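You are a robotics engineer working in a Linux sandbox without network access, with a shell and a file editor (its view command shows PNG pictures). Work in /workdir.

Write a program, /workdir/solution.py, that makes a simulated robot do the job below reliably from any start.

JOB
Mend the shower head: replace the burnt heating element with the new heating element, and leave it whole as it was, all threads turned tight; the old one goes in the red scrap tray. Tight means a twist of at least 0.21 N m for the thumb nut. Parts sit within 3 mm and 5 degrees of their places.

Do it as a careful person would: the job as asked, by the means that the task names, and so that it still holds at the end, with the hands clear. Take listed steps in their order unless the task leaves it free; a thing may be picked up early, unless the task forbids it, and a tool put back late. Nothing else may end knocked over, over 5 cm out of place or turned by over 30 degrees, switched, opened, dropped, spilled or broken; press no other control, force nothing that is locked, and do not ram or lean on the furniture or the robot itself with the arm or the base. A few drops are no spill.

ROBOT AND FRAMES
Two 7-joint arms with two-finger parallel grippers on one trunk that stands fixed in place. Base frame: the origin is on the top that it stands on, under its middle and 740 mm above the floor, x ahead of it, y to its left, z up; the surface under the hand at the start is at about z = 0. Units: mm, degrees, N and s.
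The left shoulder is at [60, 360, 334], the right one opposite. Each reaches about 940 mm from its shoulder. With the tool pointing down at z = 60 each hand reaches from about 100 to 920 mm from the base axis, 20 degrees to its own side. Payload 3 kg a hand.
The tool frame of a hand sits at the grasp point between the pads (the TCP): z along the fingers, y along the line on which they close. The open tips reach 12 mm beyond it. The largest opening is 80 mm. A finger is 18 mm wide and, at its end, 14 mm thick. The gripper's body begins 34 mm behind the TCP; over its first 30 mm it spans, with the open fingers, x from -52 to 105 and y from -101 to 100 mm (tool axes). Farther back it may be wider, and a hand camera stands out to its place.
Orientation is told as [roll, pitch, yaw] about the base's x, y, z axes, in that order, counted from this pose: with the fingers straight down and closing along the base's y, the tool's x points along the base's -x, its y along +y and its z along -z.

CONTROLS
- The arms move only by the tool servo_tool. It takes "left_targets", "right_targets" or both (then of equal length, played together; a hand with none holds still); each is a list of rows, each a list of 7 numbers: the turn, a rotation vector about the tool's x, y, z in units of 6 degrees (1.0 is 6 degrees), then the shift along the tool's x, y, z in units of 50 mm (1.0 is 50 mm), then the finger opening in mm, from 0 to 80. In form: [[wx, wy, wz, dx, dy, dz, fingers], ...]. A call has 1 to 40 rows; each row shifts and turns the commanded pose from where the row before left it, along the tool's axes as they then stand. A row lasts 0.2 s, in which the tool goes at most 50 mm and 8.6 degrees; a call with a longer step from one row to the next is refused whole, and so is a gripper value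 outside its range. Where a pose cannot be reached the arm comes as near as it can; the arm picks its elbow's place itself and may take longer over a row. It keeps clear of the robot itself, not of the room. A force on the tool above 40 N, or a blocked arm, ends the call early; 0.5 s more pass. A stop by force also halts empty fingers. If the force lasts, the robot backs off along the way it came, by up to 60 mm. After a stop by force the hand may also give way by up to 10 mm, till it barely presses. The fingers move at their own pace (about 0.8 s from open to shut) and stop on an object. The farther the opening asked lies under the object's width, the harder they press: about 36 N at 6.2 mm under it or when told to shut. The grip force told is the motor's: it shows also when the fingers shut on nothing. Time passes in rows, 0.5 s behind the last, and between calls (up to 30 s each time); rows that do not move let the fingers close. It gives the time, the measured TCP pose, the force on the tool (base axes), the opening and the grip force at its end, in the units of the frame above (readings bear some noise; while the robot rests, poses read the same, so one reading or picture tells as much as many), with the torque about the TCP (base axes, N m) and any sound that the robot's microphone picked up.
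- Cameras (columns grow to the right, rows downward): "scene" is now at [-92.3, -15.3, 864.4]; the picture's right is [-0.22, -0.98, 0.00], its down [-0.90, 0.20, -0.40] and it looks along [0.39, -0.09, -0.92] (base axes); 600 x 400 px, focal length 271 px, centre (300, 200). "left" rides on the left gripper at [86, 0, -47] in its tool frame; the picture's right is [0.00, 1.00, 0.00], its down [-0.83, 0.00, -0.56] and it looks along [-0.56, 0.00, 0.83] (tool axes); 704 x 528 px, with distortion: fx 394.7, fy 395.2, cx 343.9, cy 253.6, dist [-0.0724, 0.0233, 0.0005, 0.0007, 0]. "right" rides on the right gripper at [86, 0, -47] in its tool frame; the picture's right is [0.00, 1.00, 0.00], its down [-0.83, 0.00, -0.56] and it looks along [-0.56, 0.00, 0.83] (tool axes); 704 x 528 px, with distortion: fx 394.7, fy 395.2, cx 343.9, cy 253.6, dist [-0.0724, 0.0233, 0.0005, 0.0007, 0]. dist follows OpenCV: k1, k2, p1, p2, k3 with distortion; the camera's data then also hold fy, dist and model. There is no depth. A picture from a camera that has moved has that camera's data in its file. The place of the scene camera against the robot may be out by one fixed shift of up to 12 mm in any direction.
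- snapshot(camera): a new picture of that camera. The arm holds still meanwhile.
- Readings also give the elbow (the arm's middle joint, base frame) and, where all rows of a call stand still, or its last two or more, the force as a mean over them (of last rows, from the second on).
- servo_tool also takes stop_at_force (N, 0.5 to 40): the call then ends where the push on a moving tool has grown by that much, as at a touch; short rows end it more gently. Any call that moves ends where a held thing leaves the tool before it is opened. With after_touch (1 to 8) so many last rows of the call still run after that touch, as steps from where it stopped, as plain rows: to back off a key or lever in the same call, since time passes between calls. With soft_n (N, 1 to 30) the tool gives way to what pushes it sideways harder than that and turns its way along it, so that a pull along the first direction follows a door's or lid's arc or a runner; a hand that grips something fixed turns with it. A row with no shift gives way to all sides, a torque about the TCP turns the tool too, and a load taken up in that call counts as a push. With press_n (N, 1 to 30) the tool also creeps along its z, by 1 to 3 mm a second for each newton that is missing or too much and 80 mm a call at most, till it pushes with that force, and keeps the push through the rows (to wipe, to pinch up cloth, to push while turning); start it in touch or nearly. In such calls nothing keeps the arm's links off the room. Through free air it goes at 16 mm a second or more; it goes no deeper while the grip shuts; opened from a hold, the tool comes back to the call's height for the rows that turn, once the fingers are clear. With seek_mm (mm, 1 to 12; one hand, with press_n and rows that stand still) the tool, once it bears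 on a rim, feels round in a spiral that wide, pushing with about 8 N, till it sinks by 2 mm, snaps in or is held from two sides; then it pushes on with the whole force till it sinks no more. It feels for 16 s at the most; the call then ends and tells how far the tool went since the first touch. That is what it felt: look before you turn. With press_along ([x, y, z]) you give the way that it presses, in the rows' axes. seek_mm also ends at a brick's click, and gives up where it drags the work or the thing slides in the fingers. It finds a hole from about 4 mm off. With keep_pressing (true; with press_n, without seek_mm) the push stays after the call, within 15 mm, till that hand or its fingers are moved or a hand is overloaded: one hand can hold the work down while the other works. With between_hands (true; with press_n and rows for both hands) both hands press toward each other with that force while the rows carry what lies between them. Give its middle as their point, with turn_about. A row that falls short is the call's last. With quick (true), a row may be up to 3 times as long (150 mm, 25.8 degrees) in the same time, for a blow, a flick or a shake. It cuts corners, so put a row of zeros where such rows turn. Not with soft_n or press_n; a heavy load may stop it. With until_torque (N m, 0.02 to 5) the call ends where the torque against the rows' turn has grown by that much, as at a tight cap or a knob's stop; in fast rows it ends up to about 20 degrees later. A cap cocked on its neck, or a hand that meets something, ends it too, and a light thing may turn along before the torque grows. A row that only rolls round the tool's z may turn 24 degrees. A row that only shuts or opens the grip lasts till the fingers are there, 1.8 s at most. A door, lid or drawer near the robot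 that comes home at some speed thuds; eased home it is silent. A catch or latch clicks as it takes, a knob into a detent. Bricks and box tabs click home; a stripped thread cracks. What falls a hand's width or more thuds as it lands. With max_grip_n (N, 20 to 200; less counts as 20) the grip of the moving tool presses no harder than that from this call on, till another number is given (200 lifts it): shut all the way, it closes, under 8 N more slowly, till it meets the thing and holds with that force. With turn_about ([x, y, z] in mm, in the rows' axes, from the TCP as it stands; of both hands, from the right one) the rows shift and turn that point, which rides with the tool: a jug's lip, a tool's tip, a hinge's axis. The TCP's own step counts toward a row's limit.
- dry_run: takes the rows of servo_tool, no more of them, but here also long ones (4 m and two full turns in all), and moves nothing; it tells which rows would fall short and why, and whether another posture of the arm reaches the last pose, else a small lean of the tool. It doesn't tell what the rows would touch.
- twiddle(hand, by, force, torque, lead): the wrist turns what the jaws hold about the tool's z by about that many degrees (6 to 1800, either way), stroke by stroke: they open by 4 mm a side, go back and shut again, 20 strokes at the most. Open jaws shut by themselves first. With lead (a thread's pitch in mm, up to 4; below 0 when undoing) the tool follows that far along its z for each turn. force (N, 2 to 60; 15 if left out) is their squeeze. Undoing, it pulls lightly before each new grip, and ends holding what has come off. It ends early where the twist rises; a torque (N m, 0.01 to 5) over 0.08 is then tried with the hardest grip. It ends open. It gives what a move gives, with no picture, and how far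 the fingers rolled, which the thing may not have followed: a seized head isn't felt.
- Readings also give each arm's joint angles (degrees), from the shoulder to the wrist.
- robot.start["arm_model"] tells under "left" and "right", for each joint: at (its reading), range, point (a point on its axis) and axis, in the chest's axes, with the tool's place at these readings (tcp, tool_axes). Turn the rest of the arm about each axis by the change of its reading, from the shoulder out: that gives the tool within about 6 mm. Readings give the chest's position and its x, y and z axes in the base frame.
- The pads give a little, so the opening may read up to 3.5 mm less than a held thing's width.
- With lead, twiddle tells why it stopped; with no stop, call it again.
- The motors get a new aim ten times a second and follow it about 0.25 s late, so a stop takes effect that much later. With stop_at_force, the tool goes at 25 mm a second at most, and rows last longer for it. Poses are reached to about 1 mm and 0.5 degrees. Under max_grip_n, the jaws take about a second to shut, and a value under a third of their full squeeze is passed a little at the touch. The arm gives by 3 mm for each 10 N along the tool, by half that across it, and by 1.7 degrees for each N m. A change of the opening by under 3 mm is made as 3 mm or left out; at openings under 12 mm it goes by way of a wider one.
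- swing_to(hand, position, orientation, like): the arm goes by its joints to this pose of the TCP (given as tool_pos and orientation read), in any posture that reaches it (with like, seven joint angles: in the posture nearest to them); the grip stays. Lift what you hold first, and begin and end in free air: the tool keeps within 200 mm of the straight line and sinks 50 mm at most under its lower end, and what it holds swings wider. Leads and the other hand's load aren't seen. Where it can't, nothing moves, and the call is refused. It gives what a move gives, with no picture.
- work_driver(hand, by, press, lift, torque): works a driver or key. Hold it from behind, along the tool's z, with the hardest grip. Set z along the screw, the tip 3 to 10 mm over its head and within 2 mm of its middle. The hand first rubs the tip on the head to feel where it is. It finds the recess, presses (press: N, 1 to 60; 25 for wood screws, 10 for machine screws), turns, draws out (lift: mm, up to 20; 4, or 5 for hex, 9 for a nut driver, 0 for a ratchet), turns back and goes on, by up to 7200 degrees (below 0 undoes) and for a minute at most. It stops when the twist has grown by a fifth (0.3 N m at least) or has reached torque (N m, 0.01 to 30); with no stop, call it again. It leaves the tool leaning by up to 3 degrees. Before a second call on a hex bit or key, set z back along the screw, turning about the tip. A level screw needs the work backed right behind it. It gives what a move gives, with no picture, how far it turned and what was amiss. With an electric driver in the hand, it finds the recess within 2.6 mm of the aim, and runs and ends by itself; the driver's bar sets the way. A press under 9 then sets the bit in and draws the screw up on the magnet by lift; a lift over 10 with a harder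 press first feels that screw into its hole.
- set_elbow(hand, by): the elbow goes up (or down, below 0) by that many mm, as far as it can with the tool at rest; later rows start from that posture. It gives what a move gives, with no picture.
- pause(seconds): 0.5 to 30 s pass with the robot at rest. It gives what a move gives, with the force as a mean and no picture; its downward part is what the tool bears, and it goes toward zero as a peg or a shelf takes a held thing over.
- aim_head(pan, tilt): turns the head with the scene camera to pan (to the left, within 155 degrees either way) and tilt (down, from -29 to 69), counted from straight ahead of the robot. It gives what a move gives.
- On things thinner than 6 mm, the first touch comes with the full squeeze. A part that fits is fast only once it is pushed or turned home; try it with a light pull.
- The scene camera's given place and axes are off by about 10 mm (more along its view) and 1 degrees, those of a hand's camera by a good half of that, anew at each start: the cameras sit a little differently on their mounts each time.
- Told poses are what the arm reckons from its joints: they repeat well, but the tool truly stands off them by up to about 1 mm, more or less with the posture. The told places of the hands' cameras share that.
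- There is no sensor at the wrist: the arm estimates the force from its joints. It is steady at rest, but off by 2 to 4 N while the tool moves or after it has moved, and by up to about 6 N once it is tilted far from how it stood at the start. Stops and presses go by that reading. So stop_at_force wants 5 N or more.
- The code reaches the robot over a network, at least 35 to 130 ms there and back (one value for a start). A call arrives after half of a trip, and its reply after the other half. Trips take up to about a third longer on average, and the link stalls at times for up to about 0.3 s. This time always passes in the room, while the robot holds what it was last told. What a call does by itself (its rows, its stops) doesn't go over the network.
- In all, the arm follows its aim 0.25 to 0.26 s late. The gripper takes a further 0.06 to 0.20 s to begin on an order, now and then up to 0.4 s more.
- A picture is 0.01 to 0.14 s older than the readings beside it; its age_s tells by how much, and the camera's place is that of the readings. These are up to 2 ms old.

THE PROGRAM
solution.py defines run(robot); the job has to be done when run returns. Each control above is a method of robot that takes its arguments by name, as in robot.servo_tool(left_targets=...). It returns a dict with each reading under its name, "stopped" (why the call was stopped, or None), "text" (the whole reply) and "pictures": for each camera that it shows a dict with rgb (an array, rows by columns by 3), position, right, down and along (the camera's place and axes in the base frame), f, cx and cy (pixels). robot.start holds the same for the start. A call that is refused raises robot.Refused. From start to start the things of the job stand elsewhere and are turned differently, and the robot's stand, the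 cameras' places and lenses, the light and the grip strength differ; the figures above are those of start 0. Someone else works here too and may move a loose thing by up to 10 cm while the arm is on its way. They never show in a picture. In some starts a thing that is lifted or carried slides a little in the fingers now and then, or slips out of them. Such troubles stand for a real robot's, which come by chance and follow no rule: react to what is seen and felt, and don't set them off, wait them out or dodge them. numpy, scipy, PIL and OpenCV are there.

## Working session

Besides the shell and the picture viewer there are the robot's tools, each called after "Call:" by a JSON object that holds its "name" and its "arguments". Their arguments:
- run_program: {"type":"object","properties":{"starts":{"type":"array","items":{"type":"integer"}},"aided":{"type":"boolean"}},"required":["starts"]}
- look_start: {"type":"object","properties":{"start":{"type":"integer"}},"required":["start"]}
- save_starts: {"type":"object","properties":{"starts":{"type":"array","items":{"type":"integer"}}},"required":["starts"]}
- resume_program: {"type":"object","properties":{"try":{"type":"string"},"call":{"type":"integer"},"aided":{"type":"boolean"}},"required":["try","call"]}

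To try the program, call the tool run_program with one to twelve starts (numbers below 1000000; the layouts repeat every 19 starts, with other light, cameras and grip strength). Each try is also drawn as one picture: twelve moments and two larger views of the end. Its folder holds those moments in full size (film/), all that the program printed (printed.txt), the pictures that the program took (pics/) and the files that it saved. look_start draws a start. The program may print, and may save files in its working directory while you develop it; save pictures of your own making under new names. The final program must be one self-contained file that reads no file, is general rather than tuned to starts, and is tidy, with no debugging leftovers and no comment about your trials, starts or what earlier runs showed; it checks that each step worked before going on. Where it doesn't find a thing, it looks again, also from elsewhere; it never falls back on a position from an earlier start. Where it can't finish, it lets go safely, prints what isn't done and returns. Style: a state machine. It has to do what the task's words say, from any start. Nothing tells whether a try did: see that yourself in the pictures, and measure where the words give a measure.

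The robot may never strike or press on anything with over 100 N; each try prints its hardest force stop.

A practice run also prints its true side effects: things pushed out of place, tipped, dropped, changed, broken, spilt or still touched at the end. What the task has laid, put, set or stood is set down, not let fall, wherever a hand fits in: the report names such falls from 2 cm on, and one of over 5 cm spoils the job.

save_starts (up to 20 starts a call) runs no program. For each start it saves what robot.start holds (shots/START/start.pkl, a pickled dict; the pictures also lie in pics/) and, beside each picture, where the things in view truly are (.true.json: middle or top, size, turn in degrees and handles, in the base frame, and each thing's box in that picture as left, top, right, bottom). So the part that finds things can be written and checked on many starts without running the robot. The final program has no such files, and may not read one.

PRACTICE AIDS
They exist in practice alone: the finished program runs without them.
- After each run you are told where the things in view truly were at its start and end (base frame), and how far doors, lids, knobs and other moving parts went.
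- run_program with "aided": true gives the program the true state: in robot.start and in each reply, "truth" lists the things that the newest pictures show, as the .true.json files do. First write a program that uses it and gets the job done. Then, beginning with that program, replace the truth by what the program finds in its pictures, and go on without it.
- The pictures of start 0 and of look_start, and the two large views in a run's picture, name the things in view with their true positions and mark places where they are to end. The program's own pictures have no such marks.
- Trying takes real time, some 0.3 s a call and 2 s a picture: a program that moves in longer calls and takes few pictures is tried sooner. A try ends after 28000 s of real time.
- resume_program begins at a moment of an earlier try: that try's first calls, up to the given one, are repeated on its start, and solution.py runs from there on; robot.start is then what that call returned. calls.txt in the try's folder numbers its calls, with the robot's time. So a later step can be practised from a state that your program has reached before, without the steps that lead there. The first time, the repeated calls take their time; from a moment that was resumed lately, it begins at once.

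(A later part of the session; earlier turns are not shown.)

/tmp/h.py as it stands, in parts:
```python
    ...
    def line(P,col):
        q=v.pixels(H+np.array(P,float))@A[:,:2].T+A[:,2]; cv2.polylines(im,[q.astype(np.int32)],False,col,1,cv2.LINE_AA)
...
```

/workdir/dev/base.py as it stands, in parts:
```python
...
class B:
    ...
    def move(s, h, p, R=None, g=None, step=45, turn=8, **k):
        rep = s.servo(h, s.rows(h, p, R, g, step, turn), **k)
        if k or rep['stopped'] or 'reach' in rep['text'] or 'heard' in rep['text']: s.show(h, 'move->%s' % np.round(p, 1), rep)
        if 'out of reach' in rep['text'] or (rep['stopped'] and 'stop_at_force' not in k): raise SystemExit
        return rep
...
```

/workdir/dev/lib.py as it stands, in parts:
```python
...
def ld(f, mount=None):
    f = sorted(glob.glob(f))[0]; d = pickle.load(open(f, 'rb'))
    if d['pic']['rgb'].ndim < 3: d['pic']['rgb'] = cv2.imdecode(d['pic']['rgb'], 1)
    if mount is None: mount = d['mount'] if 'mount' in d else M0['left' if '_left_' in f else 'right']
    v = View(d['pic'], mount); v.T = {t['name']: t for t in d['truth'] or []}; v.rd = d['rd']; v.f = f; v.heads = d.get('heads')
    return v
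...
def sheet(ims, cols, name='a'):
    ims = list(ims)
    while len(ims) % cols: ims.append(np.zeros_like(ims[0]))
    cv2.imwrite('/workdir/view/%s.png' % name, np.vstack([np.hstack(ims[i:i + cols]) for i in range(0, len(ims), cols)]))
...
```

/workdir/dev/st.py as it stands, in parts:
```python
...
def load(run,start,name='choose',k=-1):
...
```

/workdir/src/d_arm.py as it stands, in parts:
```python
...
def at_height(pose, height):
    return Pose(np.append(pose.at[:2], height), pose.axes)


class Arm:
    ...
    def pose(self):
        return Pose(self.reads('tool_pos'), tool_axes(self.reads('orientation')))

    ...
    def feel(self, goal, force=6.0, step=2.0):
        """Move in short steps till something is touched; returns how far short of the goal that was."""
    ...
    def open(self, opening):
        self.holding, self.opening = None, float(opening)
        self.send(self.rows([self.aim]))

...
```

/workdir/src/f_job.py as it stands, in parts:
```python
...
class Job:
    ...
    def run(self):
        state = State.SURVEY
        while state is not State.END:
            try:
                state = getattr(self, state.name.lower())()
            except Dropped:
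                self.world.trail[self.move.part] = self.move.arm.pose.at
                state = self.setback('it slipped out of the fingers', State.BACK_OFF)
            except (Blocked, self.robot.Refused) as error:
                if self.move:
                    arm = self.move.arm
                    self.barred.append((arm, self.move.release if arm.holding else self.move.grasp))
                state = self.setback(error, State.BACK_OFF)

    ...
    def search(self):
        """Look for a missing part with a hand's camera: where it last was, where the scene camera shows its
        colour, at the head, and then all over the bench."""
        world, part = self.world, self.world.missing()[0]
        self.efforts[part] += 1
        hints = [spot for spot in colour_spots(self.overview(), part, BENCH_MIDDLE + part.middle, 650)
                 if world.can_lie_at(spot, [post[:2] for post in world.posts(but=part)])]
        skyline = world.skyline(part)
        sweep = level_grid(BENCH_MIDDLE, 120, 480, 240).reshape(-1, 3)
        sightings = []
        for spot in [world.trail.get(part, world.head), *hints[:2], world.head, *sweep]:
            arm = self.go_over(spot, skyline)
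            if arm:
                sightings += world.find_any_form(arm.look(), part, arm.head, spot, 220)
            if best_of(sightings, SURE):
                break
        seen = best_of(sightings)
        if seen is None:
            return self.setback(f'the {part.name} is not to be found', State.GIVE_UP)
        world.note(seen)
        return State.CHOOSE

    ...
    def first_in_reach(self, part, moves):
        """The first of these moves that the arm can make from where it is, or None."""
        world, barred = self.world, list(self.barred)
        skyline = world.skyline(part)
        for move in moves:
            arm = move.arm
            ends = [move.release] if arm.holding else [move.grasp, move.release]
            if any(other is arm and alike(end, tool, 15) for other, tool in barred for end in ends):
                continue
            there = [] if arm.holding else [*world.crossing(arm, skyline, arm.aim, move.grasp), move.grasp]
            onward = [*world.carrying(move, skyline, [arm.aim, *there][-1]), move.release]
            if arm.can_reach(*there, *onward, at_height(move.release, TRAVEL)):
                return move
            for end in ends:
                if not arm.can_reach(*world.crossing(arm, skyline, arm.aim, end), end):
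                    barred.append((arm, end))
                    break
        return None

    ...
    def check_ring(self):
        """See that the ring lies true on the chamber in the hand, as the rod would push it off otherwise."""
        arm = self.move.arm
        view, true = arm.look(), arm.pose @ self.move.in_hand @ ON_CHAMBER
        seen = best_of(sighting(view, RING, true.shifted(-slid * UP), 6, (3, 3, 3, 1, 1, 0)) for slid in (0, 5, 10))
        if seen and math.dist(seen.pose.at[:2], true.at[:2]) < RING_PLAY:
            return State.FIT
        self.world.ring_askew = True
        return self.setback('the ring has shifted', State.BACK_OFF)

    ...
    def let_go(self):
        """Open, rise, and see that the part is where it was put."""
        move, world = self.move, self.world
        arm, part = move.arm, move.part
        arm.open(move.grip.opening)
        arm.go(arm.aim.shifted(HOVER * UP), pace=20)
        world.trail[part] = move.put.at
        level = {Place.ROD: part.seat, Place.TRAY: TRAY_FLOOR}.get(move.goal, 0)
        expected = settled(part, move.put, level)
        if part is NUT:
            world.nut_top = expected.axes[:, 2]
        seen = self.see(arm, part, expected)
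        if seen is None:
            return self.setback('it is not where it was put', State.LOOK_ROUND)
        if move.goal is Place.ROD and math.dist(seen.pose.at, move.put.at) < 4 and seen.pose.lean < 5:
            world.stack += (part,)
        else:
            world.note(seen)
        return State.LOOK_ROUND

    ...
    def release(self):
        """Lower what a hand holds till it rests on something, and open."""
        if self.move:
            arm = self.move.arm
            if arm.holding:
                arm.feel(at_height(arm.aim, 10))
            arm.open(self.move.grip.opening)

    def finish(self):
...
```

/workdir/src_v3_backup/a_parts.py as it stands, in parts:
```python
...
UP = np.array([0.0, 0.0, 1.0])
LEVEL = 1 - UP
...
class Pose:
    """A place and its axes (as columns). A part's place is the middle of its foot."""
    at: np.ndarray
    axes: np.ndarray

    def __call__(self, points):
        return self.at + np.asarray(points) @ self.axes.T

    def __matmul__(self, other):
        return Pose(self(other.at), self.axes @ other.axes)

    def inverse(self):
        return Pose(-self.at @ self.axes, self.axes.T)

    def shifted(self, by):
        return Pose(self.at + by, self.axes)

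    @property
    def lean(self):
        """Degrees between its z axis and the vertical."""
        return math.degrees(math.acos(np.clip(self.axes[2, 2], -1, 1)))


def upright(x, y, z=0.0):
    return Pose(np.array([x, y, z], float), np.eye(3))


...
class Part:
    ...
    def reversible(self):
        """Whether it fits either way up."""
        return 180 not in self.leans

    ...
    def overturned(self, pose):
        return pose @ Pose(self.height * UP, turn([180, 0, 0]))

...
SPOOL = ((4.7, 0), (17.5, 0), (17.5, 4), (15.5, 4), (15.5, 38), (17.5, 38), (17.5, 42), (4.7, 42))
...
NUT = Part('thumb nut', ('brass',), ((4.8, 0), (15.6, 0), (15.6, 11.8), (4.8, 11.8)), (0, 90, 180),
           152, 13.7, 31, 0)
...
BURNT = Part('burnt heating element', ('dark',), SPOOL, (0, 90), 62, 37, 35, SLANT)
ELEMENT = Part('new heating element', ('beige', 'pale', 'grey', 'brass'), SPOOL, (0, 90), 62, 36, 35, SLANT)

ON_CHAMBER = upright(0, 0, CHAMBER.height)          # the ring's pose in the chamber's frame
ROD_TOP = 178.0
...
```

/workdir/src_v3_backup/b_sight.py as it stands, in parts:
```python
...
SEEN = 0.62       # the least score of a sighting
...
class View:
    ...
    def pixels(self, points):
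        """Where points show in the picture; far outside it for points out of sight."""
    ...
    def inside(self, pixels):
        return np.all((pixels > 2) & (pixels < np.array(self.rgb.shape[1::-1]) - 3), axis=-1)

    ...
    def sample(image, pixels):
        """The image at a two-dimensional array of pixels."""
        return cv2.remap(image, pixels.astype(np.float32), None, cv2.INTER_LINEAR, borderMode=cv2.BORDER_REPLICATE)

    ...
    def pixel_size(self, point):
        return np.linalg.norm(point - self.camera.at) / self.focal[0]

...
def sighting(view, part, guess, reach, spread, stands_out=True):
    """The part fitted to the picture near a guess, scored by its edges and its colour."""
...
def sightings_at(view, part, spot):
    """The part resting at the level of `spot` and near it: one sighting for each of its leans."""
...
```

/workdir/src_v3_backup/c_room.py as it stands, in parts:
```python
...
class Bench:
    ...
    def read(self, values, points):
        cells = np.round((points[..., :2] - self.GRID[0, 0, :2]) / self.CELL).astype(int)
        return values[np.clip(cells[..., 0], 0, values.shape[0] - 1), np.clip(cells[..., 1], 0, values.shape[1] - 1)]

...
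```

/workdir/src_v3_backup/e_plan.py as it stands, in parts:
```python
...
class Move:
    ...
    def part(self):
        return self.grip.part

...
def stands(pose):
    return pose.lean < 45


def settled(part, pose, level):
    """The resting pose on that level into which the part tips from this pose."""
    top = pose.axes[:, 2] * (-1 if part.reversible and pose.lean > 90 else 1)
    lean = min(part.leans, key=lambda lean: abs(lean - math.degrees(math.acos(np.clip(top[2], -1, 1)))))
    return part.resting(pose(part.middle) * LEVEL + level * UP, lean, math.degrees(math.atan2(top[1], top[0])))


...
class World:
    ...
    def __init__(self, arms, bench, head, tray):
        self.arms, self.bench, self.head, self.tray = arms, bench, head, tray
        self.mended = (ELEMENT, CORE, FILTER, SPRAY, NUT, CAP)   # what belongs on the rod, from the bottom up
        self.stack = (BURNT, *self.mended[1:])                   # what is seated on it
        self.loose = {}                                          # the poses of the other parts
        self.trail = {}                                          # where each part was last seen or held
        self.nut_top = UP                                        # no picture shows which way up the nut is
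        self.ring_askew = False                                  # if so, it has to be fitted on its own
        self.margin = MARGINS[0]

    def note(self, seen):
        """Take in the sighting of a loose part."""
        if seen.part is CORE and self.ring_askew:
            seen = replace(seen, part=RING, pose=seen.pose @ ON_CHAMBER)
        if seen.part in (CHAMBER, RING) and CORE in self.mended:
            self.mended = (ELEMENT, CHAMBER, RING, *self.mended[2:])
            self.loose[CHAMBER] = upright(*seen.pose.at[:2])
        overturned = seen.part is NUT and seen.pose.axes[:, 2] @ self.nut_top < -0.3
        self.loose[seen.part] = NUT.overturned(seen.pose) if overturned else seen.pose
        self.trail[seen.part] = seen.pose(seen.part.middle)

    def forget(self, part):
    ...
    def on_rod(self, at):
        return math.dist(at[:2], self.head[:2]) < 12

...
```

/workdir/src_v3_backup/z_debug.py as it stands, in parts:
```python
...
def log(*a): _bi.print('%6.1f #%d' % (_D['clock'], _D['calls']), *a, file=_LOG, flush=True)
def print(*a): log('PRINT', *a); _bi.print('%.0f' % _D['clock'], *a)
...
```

View /workdir/view/a.png

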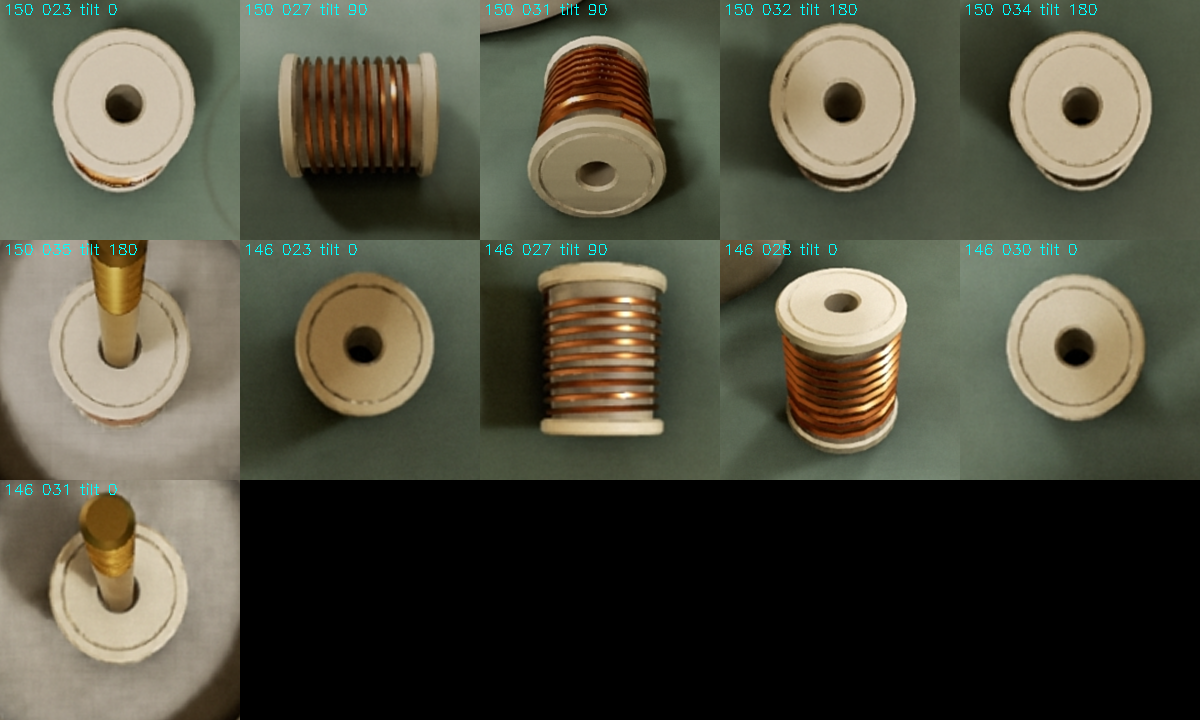

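```bash
cd /workdir; cat dev/x_drop.py | head -60; python - <<'E'
import glob,re,collections,pickle
out=[]
for d in sorted(glob.glob('runs/0*_start*')):
    try: L=open(d+'/log.txt').read().split('\n')
    except: continue
    pic=None
    for l in L:
        if ' snap my' in l: pic=l.split(' snap ')[1].strip()
        m=re.search(r'best (.*?) \[.*TRUE .* tilt (\d+)',l)
        if m and pic and 'scene' not in pic and (('new-heating' in pic and 'element' in m[1]) or ('ring' in m[1] and 'its' not in m[1] and 'seal-ring' in pic and 'chamber' not in pic)):
            out.append((d,pic,'el' if 'new-heating' in pic else 'ring',int(m[2])))
print(collections.Counter((o[2],o[3]//20*20) for o in out))
print([o for o in out if o[3]>20])
d=pickle.load(open('runs/086_start150/my027_right_approach_new-heating-element.pkl','rb'))
print([t for t in d['truth'] if t['name']=='heating element'])
E
```

```text
import random as _rn
_NAMES = {ELEMENT: 'heating element', CORE: 'heating chamber'}
_drops = Counter()
def _carry(self):
    _D['state'] = 'carry'; log('CARRY', self.part.name)
    arm, part, release = self.move.arm, self.part, self.move.release
    self.world.forget(part)
    if not _drops: _rn.seed(int(abs(self.robot.start['left_tool_pos'][0]) * 10))
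    above, over = self.world.crossing(arm, self.move.grasp, release, part)
    arm.slide(arm.aim.shifted(12 * UP), pace=4)
    if part is NUT and not _drops[part]: arm.go(above)
    poses = arm.route([above], 25); poses += [p for p in arm.between(above, over, np.linspace(0, 1, 2 + int(math.dist(above.at, over.at) / 33))[1:])]
    rows = arm.rows(poses); run = np.cumsum([50 * np.linalg.norm(r[3:6]) for r in rows])
    on_rod = self.world.place_of(self.move.grasp) is Place.ROD
    lo = (above.at[2] - arm.aim.at[2]) if on_rod else 30
    d = _rn.uniform(lo, lo + 130 if on_rod else 220); k = int(min(np.searchsorted(run, d), len(rows) - 1))
    rows = rows[:k + 1]
    for r in rows[max(0, k - 1):]: r[6] = min(80, part.width + 25)
    arm.holding = None; arm.opening = rows[-1][6]; _drops[part] += 1
    arm.send(rows); self.dropped_at = arm.pose.at - part.hold * UP
    return State.SEARCH
Job.carry = _carry
def _search(self):
    _D['state'] = 'search'; log('SEARCH', self.part.name)
    arm, part, w = self.move.arm, self.part, self.world
    arm.open(80); self.robot.pause(seconds=4)
    self.overview(); seen = dict(_D['truth'])
    name = _NAMES.get(part, part.name); t = seen.get(name)
    for c in [np.array(t['centre']) if t else w.head] + ([np.array(seen['seal ring']['centre'])] if part is CORE and 'seal ring' in seen else []):
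        for a in sorted(w.arms, key=lambda a: math.dist(a.shoulder[:2], c[:2]) < 330):
            p = a.stance(c * LEVEL + 250 * UP, 30, 0)
            if a.can_reach(p):
                a.go(p); a.look(); seen.update(_D['truth']); a.rest(); break
    t = seen.get(name); f = lambda t: t and '%s tilt %s z %s dH %d' % ([int(x) for x in t['centre']], t['tilt'], t['foot_top_z'], math.dist(t['centre'][:2], w.head[:2]))
    print('DROP', part.name, 'from', self.dropped_at.round(), 'dH %d' % math.dist(self.dropped_at[:2], w.head[:2]), '->', f(t), ('ring ' + str(f(seen.get('seal ring')))) if part is CORE else '')
    w.forget(part)
    ring_ok = part is not CORE or (t and 'seal ring' in seen and math.dist(seen['seal ring']['centre'][:2], t['centre'][:2]) < 6)
    self.again = None
    if t and t['tilt'] < 3 and t['foot_top_z'][0] < 5 and ring_ok:
        w.loose[part] = upright(*t['centre'][:2], t['foot_top_z'][0])
        if _drops[part] < 3: self.again = part
    elif t and t['tilt'] < 8 and math.dist(t['centre'][:2], w.head[:2]) < 4 and abs(t['foot_top_z'][0] - part.seat) < 10 and _drops[part] < 4: w.stack.append(part)
    elif t and math.dist(t['centre'][:2], w.head[:2]) < 50 and t['foot_top_z'][0] > 30: return State.END
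    elif t: w.loose[part] = upright(*t['centre'][:2])
    if part is ELEMENT and not self.again: return State.END
    return State.CHOOSE
Job.search = _search
def _next(w):
    job = _D['job']
    if getattr(job, 'again', None): return job.again, Place.BENCH
    if w.stack: return w.stack[-1], Place.TRAY if w.stack[-1] is BURNT else Place.BENCH
    return ELEMENT, Place.ROD
World.next_task = _next
_give = Job.give_up
def _give_up(self):
    if getattr(self, 'again', None): self.again = None; self.move.arm.open(80); self.move.arm.rest(); return State.CHOOSE
    return _give(self)
Job.give_up = _give_up
Counter({('el', 0): 293, ('ring', 0): 70, ('el', 80): 57, ('el', 180): 24, ('ring', 180): 4})
[('runs/050_start8', 'my042_right_approach_new-heating-element', 'el', 90), ('runs/050_start8', 'my059_right_approach_new-heating-element', 'el', 90), ('runs/050_start8', 'my076_right_approach_new-heating-element', 'el', 90), ('runs/050_start8', 'my093_right_approach_new-heating-element', 'el', 90), ('runs/050_start8', 'my110_right_approach_new-heating-element', 'el', 90), ('runs/050_start8', 'my127_right_approach_new-heating-element', 'el', 90), ('runs/050_start8', 'my144_right_approach_new-heating-element', 'el', 90), ('runs/050_start8', 'my161_right_approach_new-heating-element', 'el', 90), ('runs/050_start8', 'my178_right_approach_new-heating-element', 'el', 90), ('runs/050_start8', 'my195_right_approach_new-heating-element', 'el', 90), ('runs/050_start8', 'my212_right_approach_new-heating-element', 'el', 90), ('runs/050_start8', 'my229_right_approach_new-heating-element', 'el', 90), ('runs/050_start8', 'my246_right_approach_new-heating-element', 'el', 90), ('runs/050_start8', 'my263_right_approach_new-heating-element', 'el', 90), ('runs/050_start8', 'my280_right_approach_new-heating-element',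 'el', 90), ('runs/050_start8', 'my297_right_approach_new-heating-element', 'el', 90), ('runs/050_start8', 'my314_right_approach_new-heating-element', 'el', 90), ('runs/050_start8', 'my331_right_approach_new-heating-element', 'el', 90), ('runs/050_start8', 'my348_right_approach_new-heating-element', 'el', 90), ('runs/051_start8', 'my006_right_approach_new-heating-element', 'el', 90), ('runs/051_start8', 'my007_right_let_go_new-heating-element', 'el', 90), ('runs/051_start8', 'my009_right_approach_new-heating-element', 'el', 90), ('runs/055_start14', 'my063_right_approach_new-heating-element', 'el', 180), ('runs/055_start14', 'my078_left_approach_new-heating-element', 'el', 180), ('runs/055_start14', 'my093_left_approach_new-heating-element', 'el', 180), ('runs/055_start14', 'my108_left_approach_new-heating-element', 'el', 180), ('runs/055_start14', 'my123_right_approach_new-heating-element', 'el', 180), ('runs/055_start14', 'my138_left_approach_new-heating-element', 'el', 180), ('runs/055_start14', 'my153_left_approach_new-heating-element', 'el', 180), ('runs/055_start14', 'my168_left_approach_new-heating-element', 'el', 180), ('runs/055_start14', 'my183_left_approach_new-heating-element', 'el', 180), ('runs/055_start14', 'my198_left_approach_new-heating-element', 'el', 180), ('runs/055_start14', 'my213_left_approach_new-heating-element', 'el', 180), ('runs/055_start14', 'my228_left_approach_new-heating-element', 'el', 180), ('runs/055_start8', 'my046_right_approach_new-heating-element', 'el', 90), ('runs/055_start8', 'my055_right_approach_new-heating-element', 'el', 90), ('runs/055_start8', 'my068_right_approach_new-heating-element', 'el', 90), ('runs/055_start8', 'my250_right_approach_new-heating-element', 'el', 90), ('runs/055_start8', 'my516_right_approach_new-heating-element',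 'el', 90), ('runs/055_start8', 'my1076_right_approach_new-heating-element', 'el', 90), ('runs/055_start8', 'my1213_right_approach_new-heating-element', 'el', 90), ('runs/055_start8', 'my1416_right_approach_new-heating-element', 'el', 90), ('runs/055_start8', 'my1835_right_approach_new-heating-element', 'el', 90), ('runs/055_start8', 'my2319_right_approach_new-heating-element', 'el', 90), ('runs/055_start8', 'my2329_right_approach_new-heating-element', 'el', 90), ('runs/055_start8', 'my2744_right_approach_new-heating-element', 'el', 90), ('runs/055_start8', 'my2754_right_approach_new-heating-element', 'el', 90), ('runs/058_start1', 'my036_right_approach_new-heating-element', 'el', 90), ('runs/058_start1', 'my037_right_approach_new-heating-element', 'el', 90), ('runs/058_start1', 'my038_right_let_go_new-heating-element', 'el', 90), ('runs/058_start1', 'my040_left_approach_new-heating-element', 'el', 90), ('runs/058_start16', 'my028_left_approach_new-heating-element', 'el', 90), ('runs/058_start16', 'my029_left_let_go_new-heating-element', 'el', 180), ('runs/058_start16', 'my031_left_approach_new-heating-element', 'el', 180), ('runs/058_start16', 'my032_left_let_go_new-heating-element', 'el', 180), ('runs/058_start16', 'my052_left_approach_seal-ring', 'ring', 180), ('runs/058_start16', 'my053_left_let_go_seal-ring', 'ring', 180), ('runs/058_start16', 'my055_right_approach_seal-ring', 'ring', 180), ('runs/058_start16', 'my056_right_let_go_seal-ring', 'ring', 180), ('runs/058_start9', 'my029_right_approach_new-heating-element', 'el', 90), ('runs/058_start9', 'my030_right_let_go_new-heating-element', 'el', 180), ('runs/058_start9', 'my032_left_approach_new-heating-element', 'el', 180), ('runs/061_start51', 'my028_left_approach_new-heating-element', 'el', 90), ('runs/061_start51',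 'my029_left_let_go_new-heating-element', 'el', 180), ('runs/061_start51', 'my031_left_approach_new-heating-element', 'el', 180), ('runs/073_start104', 'my029_right_approach_new-heating-element', 'el', 90), ('runs/073_start104', 'my030_right_let_go_new-heating-element', 'el', 90), ('runs/073_start104', 'my032_right_approach_new-heating-element', 'el', 90), ('runs/073_start104', 'my033_right_let_go_new-heating-element', 'el', 180), ('runs/073_start104', 'my035_left_approach_new-heating-element', 'el', 180), ('runs/075_start98', 'my031_left_approach_new-heating-element', 'el', 90), ('runs/075_start98', 'my032_left_let_go_new-heating-element', 'el', 90), ('runs/075_start98', 'my034_left_approach_new-heating-element', 'el', 90), ('runs/075_start98', 'my035_left_let_go_new-heating-element', 'el', 90), ('runs/075_start98', 'my037_left_approach_new-heating-element', 'el', 90), ('runs/075_start98', 'my038_left_let_go_new-heating-element', 'el', 90), ('runs/079_start125', 'my030_left_approach_new-heating-element', 'el', 90), ('runs/079_start125', 'my031_left_let_go_new-heating-element', 'el', 90), ('runs/079_start125', 'my033_left_approach_new-heating-element', 'el', 90), ('runs/086_start146', 'my027_left_approach_new-heating-element', 'el', 90), ('runs/086_start150', 'my027_right_approach_new-heating-element', 'el', 90), ('runs/086_start150', 'my031_right_approach_new-heating-element', 'el', 90), ('runs/086_start150', 'my032_right_let_go_new-heating-element', 'el', 180), ('runs/086_start150', 'my034_right_approach_new-heating-element', 'el', 180), ('runs/086_start150', 'my035_right_let_go_new-heating-element', 'el', 180)]
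[{'name': 'heating element', 'centre': [181.0, 140.0, 16.0], 'size': [35.0, 35.0, 42.0], 'yaw': -169.0, 'tilt': 90, 'foot_top_z': [-7.0, 39.0]}]
```

```bash
cd /workdir; cat > dev/coil0.py <<'E'
import sys,re; sys.path.insert(0,'/workdir/dev')
from lib import *
# collect hand pictures in which the element is in view after it has fallen (or every tenth otherwise)
keep=[]
for d in sorted(glob.glob('/workdir/runs/0[5-8]*_start*')):
    try: L=open(d+'/log.txt').read()
    except: continue
    fell='new heating element: it slipped' in L
    names=[n for n in re.findall(r' snap (my\S+)',L) if 'scene' not in n]
    picks=[n for n in names if 'new-heating' in n or (fell and 'search' in n)]
    if len(picks)>24: picks=picks[:12]
    if not fell and int(d.split('start')[1])%3: continue
    for n in picks:
        try: v=ld(d+'/'+n+'.pkl')
        except Exception as e: continue
        t=v.T.get('heating element')
        if not t or not v.inside(v.pixels(np.array(t['centre'],float))): continue
        if t['tilt'] not in (0,180) and abs(t['tilt']-90)>3: continue
        c=np.array(t['centre'],float)
        level=0 if c[2]<30 else 62
        if t['tilt'] in (0,180): S=[sighting(v,ELEMENT,upright(c[0],c[1],level),5,(3,3,0,0,0,10))]
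        else: S=[s for s in sightings_at(v,ELEMENT,c*LEVEL) if s.pose.lean>45]
        s=max(S,key=lambda s:s.score)
        if s.score>SEEN and math.dist(s.pose(ELEMENT.middle),c)<5: keep.append((v.f,t['tilt'],t['yaw'],s.pose.at,s.pose.axes,s.score))
pickle.dump(keep,open('/workdir/dev/coil.pk','wb'))
print(len(keep),Counter(k[1] for k in keep))
E
time python dev/coil0.py
```

```text
114 Counter({0: 65, 90: 39, 180: 10})
real	0m14.820s
user	0m12.393s
sys	0m0.863s
```

```bash
cd /workdir; cat > dev/coil1.py <<'E'
import sys,re; sys.path.insert(0,'/workdir/dev')
from lib import *
K=pickle.load(open('/workdir/dev/coil.pk','rb')); ims=[]
for i,(f,tilt,yaw,at,axes,score) in enumerate(K):
    v=ld(f); pose=Pose(at,axes); eye=pose.inverse()(v.camera.at)-ELEMENT.middle
    off=math.degrees(math.atan2(eye[2],math.hypot(*eye[:2])))
    if abs(off)>66: continue
    b=math.atan2(eye[1],eye[0]); A=b+np.radians(np.linspace(-50,50,44)); Z=np.arange(-1,43,0.25)[::-1]
    P=np.dstack([16.5*np.cos(A)[None]+0*Z[:,None],16.5*np.sin(A)[None]+0*Z[:,None],Z[:,None]+0*A[None]])
    im=v.sample(np.ascontiguousarray(v.rgb[:,:,::-1]),v.pixels(pose(P)))
    im=cv2.copyMakeBorder(im,36,0,2,2,cv2.BORDER_CONSTANT)
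    for k,tx in enumerate(['%d'%i,'%d %+d'%(tilt//90,off),'%.2f'%v.pixel_size(at)]): cv2.putText(im,tx,(2,10+11*k),0,.35,(255,255,0))
    ims.append((tilt,off,im))
ims.sort(key=lambda x:(x[0]==90,x[0],x[1]))
print(len(ims)); sheet([x[2] for x in ims],25)
E
python dev/coil1.py
```

```text
55
```

View /workdir/view/a.png

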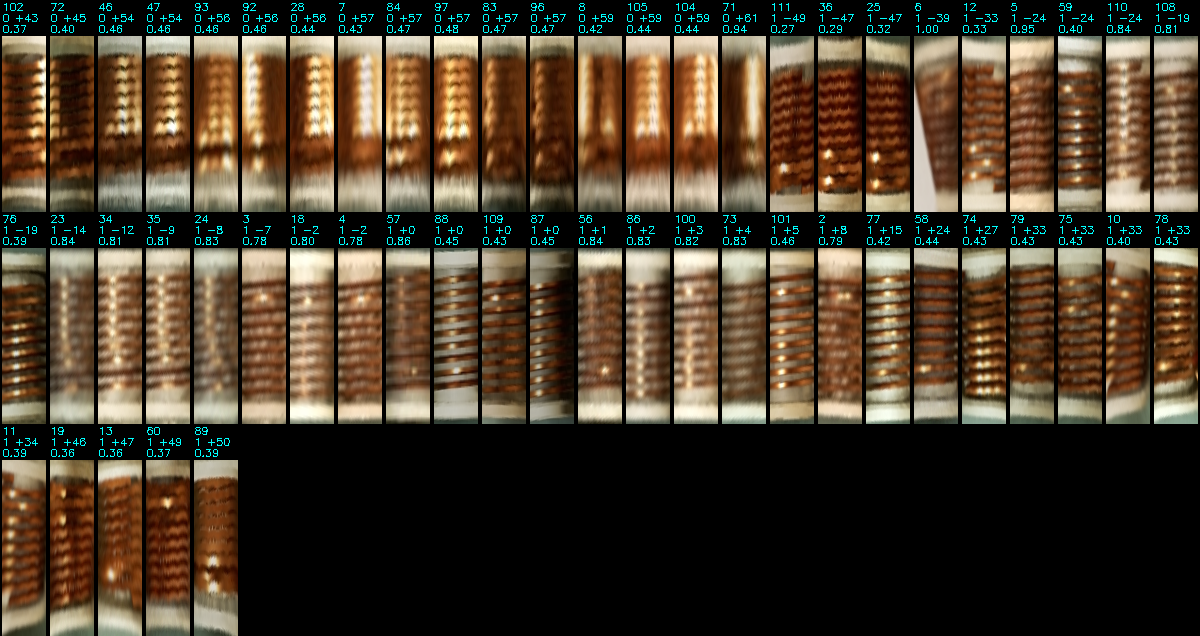

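```bash
cd /workdir; cat > dev/coil2.py <<'E'
import sys,re; sys.path.insert(0,'/workdir/dev')
from lib import *
K=pickle.load(open('/workdir/dev/coil.pk','rb')); ims=[]
for i in (12,10,11,111,13,88,87,109,101,77):
    f,tilt,yaw,at,axes,score=K[i]
    v=ld(f); pose=Pose(at,axes); eye=pose.inverse()(v.camera.at)-ELEMENT.middle
    b=math.atan2(eye[1],eye[0]); A=b+np.radians(np.linspace(-65,65,230)); Z=np.arange(-2,44,0.125)[::-1]
    P=np.dstack([16.5*np.cos(A)[None]+0*Z[:,None],16.5*np.sin(A)[None]+0*Z[:,None],Z[:,None]+0*A[None]])
    im=v.sample(np.ascontiguousarray(v.rgb[:,:,::-1]),v.pixels(pose(P)))
    im=np.clip(im*1.3,0,255).astype(np.uint8)
    for z in (0,4,21,38,42):
        y=int((44-z)*8)-1; cv2.line(im,(0,y),(25,y),(255,255,0)); cv2.line(im,(205,y),(230,y),(255,255,0))
    cv2.putText(im,'%d yaw %s'%(i,yaw),(40,12),0,.45,(255,0,255)); ims.append(cv2.copyMakeBorder(im,2,2,2,2,cv2.BORDER_CONSTANT))
sheet(ims,5)
E
python dev/coil2.py
```

```text
(no output)
```

View /workdir/view/a.png

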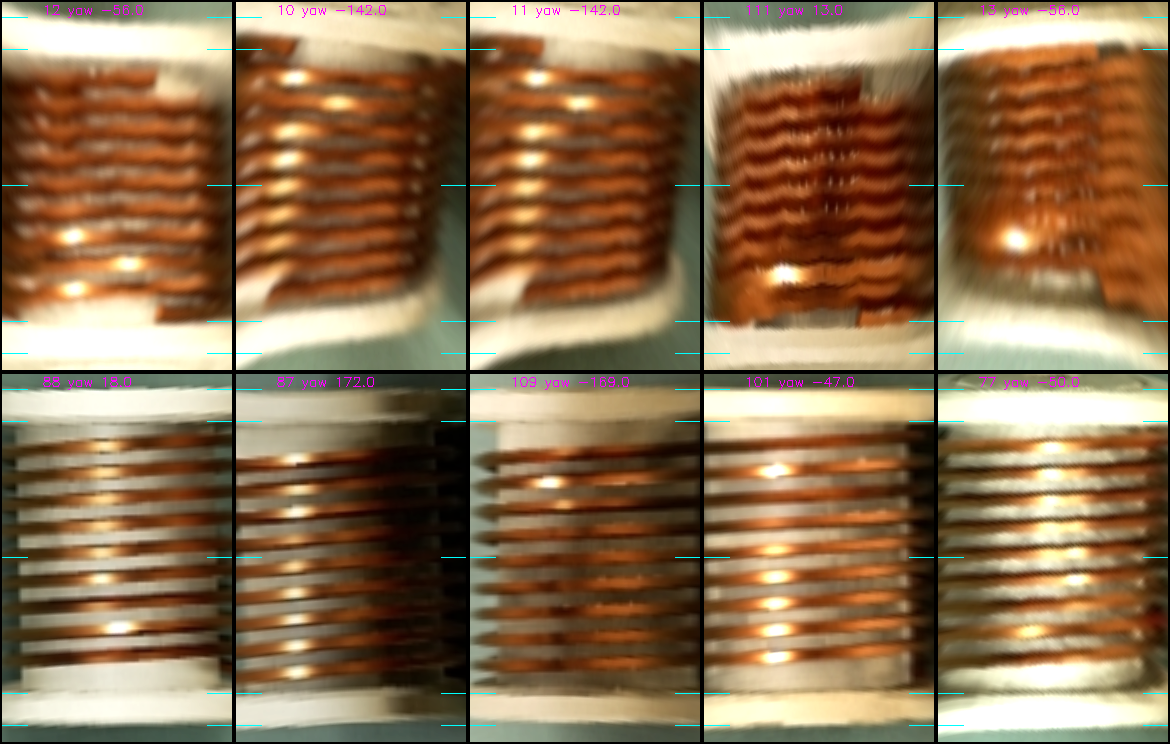

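```bash
cd /workdir; python - <<'E'
import glob,re
for d in sorted(glob.glob('runs/0[5-8]*_start*')):
    try: L=open(d+'/log.txt').read().split('\n')
    except: continue
    I=[i for i,l in enumerate(L) if 'PRINT' in l and 'new heating element: it slipped' in l]
    if not I or len(I)>4: continue
    print('==',d)
    on=False
    for i,l in enumerate(L):
        if i in I:
            k=max(k for k in range(i) if ' p [' in L[k]); print('  slip',L[k].split(' p ')[1].split(' F ')[0], L[k].split('gap')[1][:60]); on=True
        if on and '  move new' in l: print('   ',re.sub(r' +',' ',l.split('element')[1])[:110])
        if on and 'best' in l and 'ting element' in l and 'TRUE' in l and 'LET_GO' in ''.join(L[i-5:i]): print('     ->',l.split('TRUE')[1])
        if on and 'best' in l and 'ting element' in l and 'TRUE' in l and 'SEARCH' in ''.join(L[i-8:i]): print('     found',l.split('TRUE')[1])
        if on and 'FIT heating chamber' in l: break
E
```

```text
== runs/050_start8
  slip [429.1, 201.2, 123.1] o [-0.1, 21.4, 146.8]  43.0 
     found  [352.0, 195.0, 16.0] foot -7.0 tilt 90
     found  [352.0, 195.0, 16.0] foot -7.0 tilt 90
     BENCH right [351.9 194.9 27. ] [ 0. 45.4] -> [250. 220. 27.] [ 0. 60.] cost 762 cpu 0.5
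     found  [352.0, 195.0, 16.0] foot -7.0 tilt 90
     found  [352.0, 195.0, 16.0] foot -7.0 tilt 90
     BENCH right [351.8 194.6 27. ] [ 0. 45.5] -> [250. 220. 27.] [ 0. 60.] cost 762 cpu 0.5
     found  [352.0, 195.0, 16.0] foot -7.0 tilt 90
     found  [352.0, 195.0, 16.0] foot -7.0 tilt 90
     BENCH right [351.9 194.7 27. ] [ 0. 45.8] -> [250. 220. 27.] [ 0. 60.] cost 762 cpu 0.5
     found  [352.0, 195.0, 16.0] foot -7.0 tilt 90
     found  [352.0, 195.0, 16.0] foot -7.0 tilt 90
     BENCH right [351. 197. 27.] [ 0. 44.9] -> [250. 220. 27.] [ 0. 60.] cost 763 cpu 0.5
     found  [352.0, 195.0, 16.0] foot -7.0 tilt 90
     found  [352.0, 195.0, 16.0] foot -7.0 tilt 90
     BENCH right [351.7 194.4 27. ] [ 0. 45.7] -> [250. 220. 27.] [ 0. 60.] cost 761 cpu 0.5
     found  [352.0, 195.0, 16.0] foot -7.0 tilt 90
     found  [352.0, 195.0, 16.0] foot -7.0 tilt 90
     BENCH right [351.8 194.1 27. ] [ 0. 45.8] -> [250. 220. 27.] [ 0. 60.] cost 761 cpu 0.4
     found  [352.0, 195.0, 16.0] foot -7.0 tilt 90
     found  [352.0, 195.0, 16.0] foot -7.0 tilt 90
     BENCH right [351.8 194.6 27. ] [ 0. 45.8] -> [250. 220. 27.] [ 0. 60.] cost 762 cpu 0.4
     found  [352.0, 195.0, 16.0] foot -7.0 tilt 90
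     found  [352.0, 195.0, 16.0] foot -7.0 tilt 90
     BENCH right [352. 194.2 27. ] [ 0. 46.] -> [250. 220. 27.] [ 0. 60.] cost 762 cpu 0.5
     found  [352.0, 195.0, 16.0] foot -7.0 tilt 90
     found  [352.0, 195.0, 16.0] foot -7.0 tilt 90
     BENCH right [351.6 194.5 27. ] [ 0. 46.1] -> [250. 220. 27.] [ 0. 60.] cost 762 cpu 0.5
     found  [352.0, 195.0, 16.0] foot -7.0 tilt 90
     found  [352.0, 195.0, 16.0] foot -7.0 tilt 90
     BENCH right [351.8 194.3 27. ] [ 0. 45.7] -> [250. 220. 27.] [ 0. 60.] cost 761 cpu 0.5
     found  [352.0, 195.0, 16.0] foot -7.0 tilt 90
     found  [352.0, 195.0, 16.0] foot -7.0 tilt 90
     BENCH right [351.8 194.7 27. ] [ 0. 45.8] -> [250. 220. 27.] [ 0. 60.] cost 762 cpu 0.5
     found  [352.0, 195.0, 16.0] foot -7.0 tilt 90
     found  [352.0, 195.0, 16.0] foot -7.0 tilt 90
     BENCH right [352.1 193.9 27. ] [ 0. 46.1] -> [250. 220. 27.] [ 0. 60.] cost 761 cpu 0.5
     found  [352.0, 195.0, 16.0] foot -7.0 tilt 90
     found  [352.0, 195.0, 16.0] foot -7.0 tilt 90
     BENCH right [351.8 195.1 27. ] [ 0. 45.2] -> [250. 220. 27.] [ 0. 60.] cost 762 cpu 0.5
     found  [352.0, 195.0, 16.0] foot -7.0 tilt 90
     found  [352.0, 195.0, 16.0] foot -7.0 tilt 90
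     BENCH right [352. 193.9 27. ] [ 0. 46.] -> [250. 220. 27.] [ 0. 60.] cost 761 cpu 0.5
     found  [352.0, 195.0, 16.0] foot -7.0 tilt 90
     found  [352.0, 195.0, 16.0] foot -7.0 tilt 90
     BENCH right [351.9 193.8 27. ] [ 0. 45.6] -> [250. 220. 27.] [ 0. 60.] cost 761 cpu 0.5
     found  [352.0, 195.0, 16.0] foot -7.0 tilt 90
     found  [352.0, 195.0, 16.0] foot -7.0 tilt 90
     BENCH right [351.5 195. 27. ] [ 0. 45.5] -> [250. 220. 27.] [ 0. 60.] cost 762 cpu 0.5
     found  [352.0, 195.0, 16.0] foot -7.0 tilt 90
     found  [352.0, 195.0, 16.0] foot -7.0 tilt 90
     BENCH right [351.9 194.5 27. ] [ 0. 46.] -> [250. 220. 27.] [ 0. 60.] cost 762 cpu 0.5
     found  [352.0, 195.0, 16.0] foot -7.0 tilt 90
     found  [352.0, 195.0, 16.0] foot -7.0 tilt 90
     BENCH right [351.7 194.9 27. ] [ 0. 45.6] -> [250. 220. 27.] [ 0. 60.] cost 762 cpu 0.5
     found  [352.0, 195.0, 16.0] foot -7.0 tilt 90
     found  [352.0, 195.0, 16.0] foot -7.0 tilt 90
     BENCH right [352.3 193. 27. ] [ 0. 45.5] -> [250. 220. 27.] [ 0. 60.] cost 760 cpu 0.5
     found  [352.0, 195.0, 16.0] foot -7.0 tilt 90
     found  [352.0, 195.0, 16.0] foot -7.0 tilt 90
== runs/058_start1
  slip [248.0, 299.4, 75.6] o [0.1, 21.8, -21.1]  43.2 
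     found  [303.0, 267.0, 18.0] foot -7.0 tilt 85
     found  [303.0, 267.0, 18.0] foot -7.0 tilt 85
     BENCH right [303.7 267.8 22.5] [ 0. -107.9] -> [390. 300. 22.5] [ 0. -30.] cost 798 cpu 1.2
     BENCH right [280.5 247.6 22.5] [ 0. -117.1] -> [370. 260. 22.5] [ 0. -30.] cost 601 cpu 1.3
     ->  [370.0, 261.0, 16.0] foot -7.0 tilt 90
     BENCH left [370.8 261.3 22.5] [ -25. -128.7] -> [290. 320. 26.1] [50. 0.] cost 514 cpu 0.2
     ->  [287.0, 321.0, 21.0] foot 0.0 tilt 0
     ROD left [287.5 321.4 36. ] [47. 0.] -> [270.5 90.6 98. ] [47. 10.] cost 260 cpu 0.1
     ->  [270.0, 90.0, 83.0] foot 62.0 tilt 0
== runs/058_start16
  slip [293.7, 147.7, 102.0] o [-0.1, 3.8, 100.1]  43.3 
     found  [259.0, 120.0, 16.0] foot -7.0 tilt 90
     found  [259.0, 120.0, 16.0] foot -7.0 tilt 90
     BENCH left [257.2 121.1 22.5] [-25. -57.7] -> [ 330. -140. 26.1] [ 50. -45.] cost 1019 cpu 0.4
     ->  [328.0, -144.0, 21.0] foot 0.0 tilt 180
     ROD left [ 327.2 -143.4 36. ] [ 47. -45.] -> [219. -9.6 98. ] [47. 25.] cost 217 cpu 0.1
     ->  [219.0, -10.0, 83.0] foot 62.0 tilt 180
== runs/058_start9
  slip [318.9, 298.7, 101.8] o [-0.2, 24.3, 46.5]  43.4 
     found  [360.0, 343.0, 16.0] foot -7.0 tilt 90
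     found  [360.0, 343.0, 16.0] foot -7.0 tilt 90
     found  [360.0, 343.0, 16.0] foot -7.0 tilt 90
     BENCH right [358.9 341.6 22.5] [-25. -20.5] -> [270. 400. 26.1] [ 50. -135.] cost 1089 cpu 0.4
     ->  [272.0, 397.0, 21.0] foot 0.0 tilt 180
     ROD left [271.2 396.9 36. ] [47. 5.] -> [219.4 39.8 98. ] [47. 25.] cost 452 cpu 0.1
== runs/061_start51
  slip [384.3, 289.1, 135.1] o [-0.1, 47.0, -161.4]  0.0 stopped in row 5 (right hand): the held thing left the 
     found  [410.0, 321.0, 16.0] foot -7.0 tilt 90
     found  [410.0, 321.0, 16.0] foot -7.0 tilt 90
     found  [410.0, 321.0, 16.0] foot -7.0 tilt 90
     BENCH left [409. 321. 22.5] [-25. 50.5] -> [310. 500. 26.1] [50. 60.] cost 1498 cpu 1.0
     ->  [312.0, 506.0, 21.0] foot 0.0 tilt 180
     ROD left [311. 506.1 36. ] [47. 55.] -> [269.5 -10.2 98. ] [47. 15.] cost 559 cpu 0.1
== runs/073_start104
  slip [317.9, 298.2, 124.0] o [0.0, 46.7, 60.4]  0.0 stopped in row 5 (left hand): the held thing left the t
     found  [289.0, 319.0, 16.0] foot -7.0 tilt 90
     found  [289.0, 319.0, 16.0] foot -7.0 tilt 90
     BENCH right [288.5 320.4 22.5] [ 18. -104.1] -> [350. 220. 22.5] [18. 60.] cost 954 cpu 0.9
     ->  [351.0, 220.0, 16.0] foot -7.0 tilt 90
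     BENCH right [350.3 220.5 22.5] [ -25. -121.1] -> [270. 400. 26.1] [ 50. -135.] cost 764 cpu 0.5
     ->  [272.0, 397.0, 21.0] foot 0.0 tilt 180
     ROD left [270. 397.1 36. ] [47. 5.] -> [219.1 40.5 98. ] [47. 25.] cost 455 cpu 0.1
== runs/075_start98
  slip [231.8, -118.4, 113.4] o [-0.2, -24.7, 49.4]  0.0 stopped in row 5 (left hand): the held thing left the t
     found  [192.0, -122.0, 16.0] foot -7.0 tilt 90
     found  [192.0, -122.0, 16.0] foot -7.0 tilt 90
     ->  [350.0, -120.0, 16.0] foot -7.0 tilt 90
     ->  [169.0, -141.0, 16.0] foot -7.0 tilt 90
     ->  [349.0, -121.0, 16.0] foot -7.0 tilt 90
== runs/079_start125
  slip [409.5, -218.9, 139.6] o [-0.1, 46.7, -154.1]  0.0 stopped in row 6 (left hand): the held thing left the t
     found  [400.0, -260.0, 16.0] foot -7.0 tilt 90
     found  [400.0, -260.0, 16.0] foot -7.0 tilt 90
     BENCH left [ 399. -260.5 27. ] [ 18. -126.6] -> [370. 560. 27.] [ 18. -15.] cost 1270 cpu 1.0
     ->  [367.0, 559.0, 16.0] foot -7.0 tilt 90
     BENCH left [365.8 558.5 22.5] [ -25. -104.4] -> [290. 620. 26.1] [50. 0.] cost 992 cpu 0.3
     ->  [291.0, 621.0, 21.0] foot 0.0 tilt 0
     ROD left [289.8 620.5 36. ] [47. 0.] -> [219.1 139.4 98. ] [47. 0.] cost 486 cpu 0.1
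     ->  [220.0, 139.0, 83.0] foot 62.0 tilt 0
== runs/086_start146
  slip [382.7, 288.9, 150.7] o [0.2, 46.9, -161.0]  0.0 stopped in row 6 (right hand): the held thing left the 
     found  [355.0, 250.0, 16.0] foot -7.0 tilt 90
     found  [355.0, 250.0, 16.0] foot -7.0 tilt 90
     BENCH left [353.5 250.4 22.5] [ 50. -116.8] -> [370. 520. 26.1] [ -25. -120.] cost 1585 cpu 0.4
     ->  [370.0, 524.0, 21.0] foot 0.0 tilt 0
     ROD left [369.4 524.6 36. ] [47. 80.] -> [269. -10.1 98. ] [47. 0.] cost 742 cpu 0.1
     ->  [269.0, -10.0, 83.0] foot 62.0 tilt 0
== runs/086_start150
  slip [190.2, 198.5, 151.5] o [-0.1, 46.9, 32.6]  0.0 stopped in row 6 (right hand): the held thing left the 
     found  [181.0, 140.0, 16.0] foot -7.0 tilt 90
     found  [181.0, 140.0, 16.0] foot -7.0 tilt 90
     BENCH right [180.4 140.2 27. ] [ 32. 114.5] -> [ 350. -420. 27.] [32. 30.] cost 987 cpu 1.7
  slip [179.1, 139.4, 164.3] o [-0.2, 31.9, -168.5]  2.1 stopped in row 7 (right hand): the held thing left the 
     found  [165.0, 229.0, 16.0] foot -7.0 tilt 90
     found  [165.0, 229.0, 16.0] foot -7.0 tilt 90
     BENCH right [164. 228.7 22.5] [-25. 23.4] -> [ 310. -400. 26.1] [ 50. -30.] cost 839 cpu 0.4
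     ->  [315.0, -404.0, 21.0] foot 0.0 tilt 180
     ROD right [ 314.1 -404.7 36. ] [47. 0.] -> [269.4 39.9 98. ] [47. 0.] cost 446 cpu 0.1
     ->  [270.0, 40.0, 83.0] foot 62.0 tilt 180
```

```bash
cd /workdir; python - <<'E'
def sub(p,a,b):
    s=open(p).read(); assert s.count(a)==1,(p,a,s.count(a)); open(p,'w').write(s.replace(a,b))
sub('src/a_parts.py',"'brass'), SPOOL, (0, 90), 62, 36","'brass'), SPOOL, (0, 90, 180), 62, 36")
sub('src/a_parts.py','"""Whether it fits either way up."""','"""Whether either way up will do."""')
P='src/e_plan.py'
sub(P,"""        self.trail = {}                                          # where each part was last seen or held
        self.nut_top = UP                                        # no picture shows which way up the nut is
""","""        self.trail = {}                                          # the pose at which each was last seen or held
""")
sub(P,"""        overturned = seen.part is NUT and seen.pose.axes[:, 2] @ self.nut_top < -0.3
        self.loose[seen.part] = NUT.overturned(seen.pose) if overturned else seen.pose
        self.trail[seen.part] = seen.pose(seen.part.middle)
""",'''        self.loose[seen.part] = self.trail[seen.part] = self.way_up(seen.part, seen.pose)

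    def way_up(self, part, pose):
        """No picture shows which end of a symmetric part is its top: that follows from its last pose."""
        if part.reversible or not part.symmetric or part not in self.trail:
            return pose
        last = self.trail[part]
        top = last.axes[:, 2]
        if lies(pose) and not lies(last):   # it has toppled, so its upper end points away from where it came down
            top = top[2] * (pose(part.middle) - last(part.middle)) * LEVEL
        return part.overturned(pose) if pose.axes[:, 2] @ top < -0.3 else pose
''')
sub(P,"""    return pose.lean < 45

""","""    return pose.lean < 45


def lies(pose):
    return 45 <= pose.lean < 135

""")
sub(P,'''    @property
    def put(self):''','''    @property
    def held(self):
        """The part's pose while it is in the hand."""
        return self.arm.pose @ self.in_hand

    @property
    def put(self):''')
J='src/f_job.py'
sub(J,"self.world.trail[self.move.part] = self.move.arm.pose.at","self.world.trail[self.move.part] = self.move.held")
sub(J,"for spot in [world.trail.get(part, world.head), *hints[:2], world.head, *sweep]:","for spot in [world.trail[part].at if part in world.trail else world.head, *hints[:2], world.head, *sweep]:")
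sub(J,"""        world.trail[part] = move.put.at
""","")
sub(J,"""        expected = settled(part, move.put, level)
        if part is NUT:
            world.nut_top = expected.axes[:, 2]
""","""        expected = world.trail[part] = settled(part, move.put, level)
""")
sub(J,"arm.pose @ self.move.in_hand @ ON_CHAMBER","self.move.held @ ON_CHAMBER")
sub(J,"""            arm = move.arm
            threaded = self.world.on_rod(arm.pose.at) and (arm.pose @ move.in_hand).at[2] < ROD_TOP
""","""            threaded = self.world.on_rod(move.arm.pose.at) and move.held.at[2] < ROD_TOP
""")
sub(J,"""                arm.feel(at_height(arm.aim, 10))
""","""                arm.feel(at_height(arm.aim, 10))
                self.world.trail[self.move.part] = self.move.held
""")
E
grep -n "trail\|nut_top\|\.held\|reversible" src/*.py; ./build.sh; awk 'length>120' src/[a-y]*.py
```

```text
src/a_parts.py:102:    def reversible(self):
src/e_plan.py:63:        if self.part.reversible or self.first == self.last:
src/e_plan.py:104:    top = pose.axes[:, 2] * (-1 if part.reversible and pose.lean > 90 else 1)
src/e_plan.py:134:        self.trail = {}                                          # the pose at which each was last seen or held
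src/e_plan.py:145:        self.loose[seen.part] = self.trail[seen.part] = self.way_up(seen.part, seen.pose)
src/e_plan.py:149:        if part.reversible or not part.symmetric or part not in self.trail:
src/e_plan.py:151:        last = self.trail[part]
src/e_plan.py:358:                        releases = self.releases(arm, grip, there, feet, grip.held(grasps[0][1], pose))
src/e_plan.py:359:                        moves += [Move(grip, goal, arm, grasp, release, grip.held(grasp, pose), first + second)
src/f_job.py:55:                self.world.trail[self.move.part] = self.move.held
src/f_job.py:145:        for spot in [world.trail[part].at if part in world.trail else world.head, *hints[:2], world.head, *sweep]:
src/f_job.py:233:        if part.reversible and pose.axes[:, 2] @ expected.axes[:, 2] < 0:
src/f_job.py:297:        view, true = arm.look(), self.move.held @ ON_CHAMBER
src/f_job.py:375:        expected = world.trail[part] = settled(part, move.put, level)
src/f_job.py:391:            threaded = self.world.on_rod(move.arm.pose.at) and move.held.at[2] < ROD_TOP
src/f_job.py:405:                self.world.trail[self.move.part] = self.move.held
1790 solution.py
```

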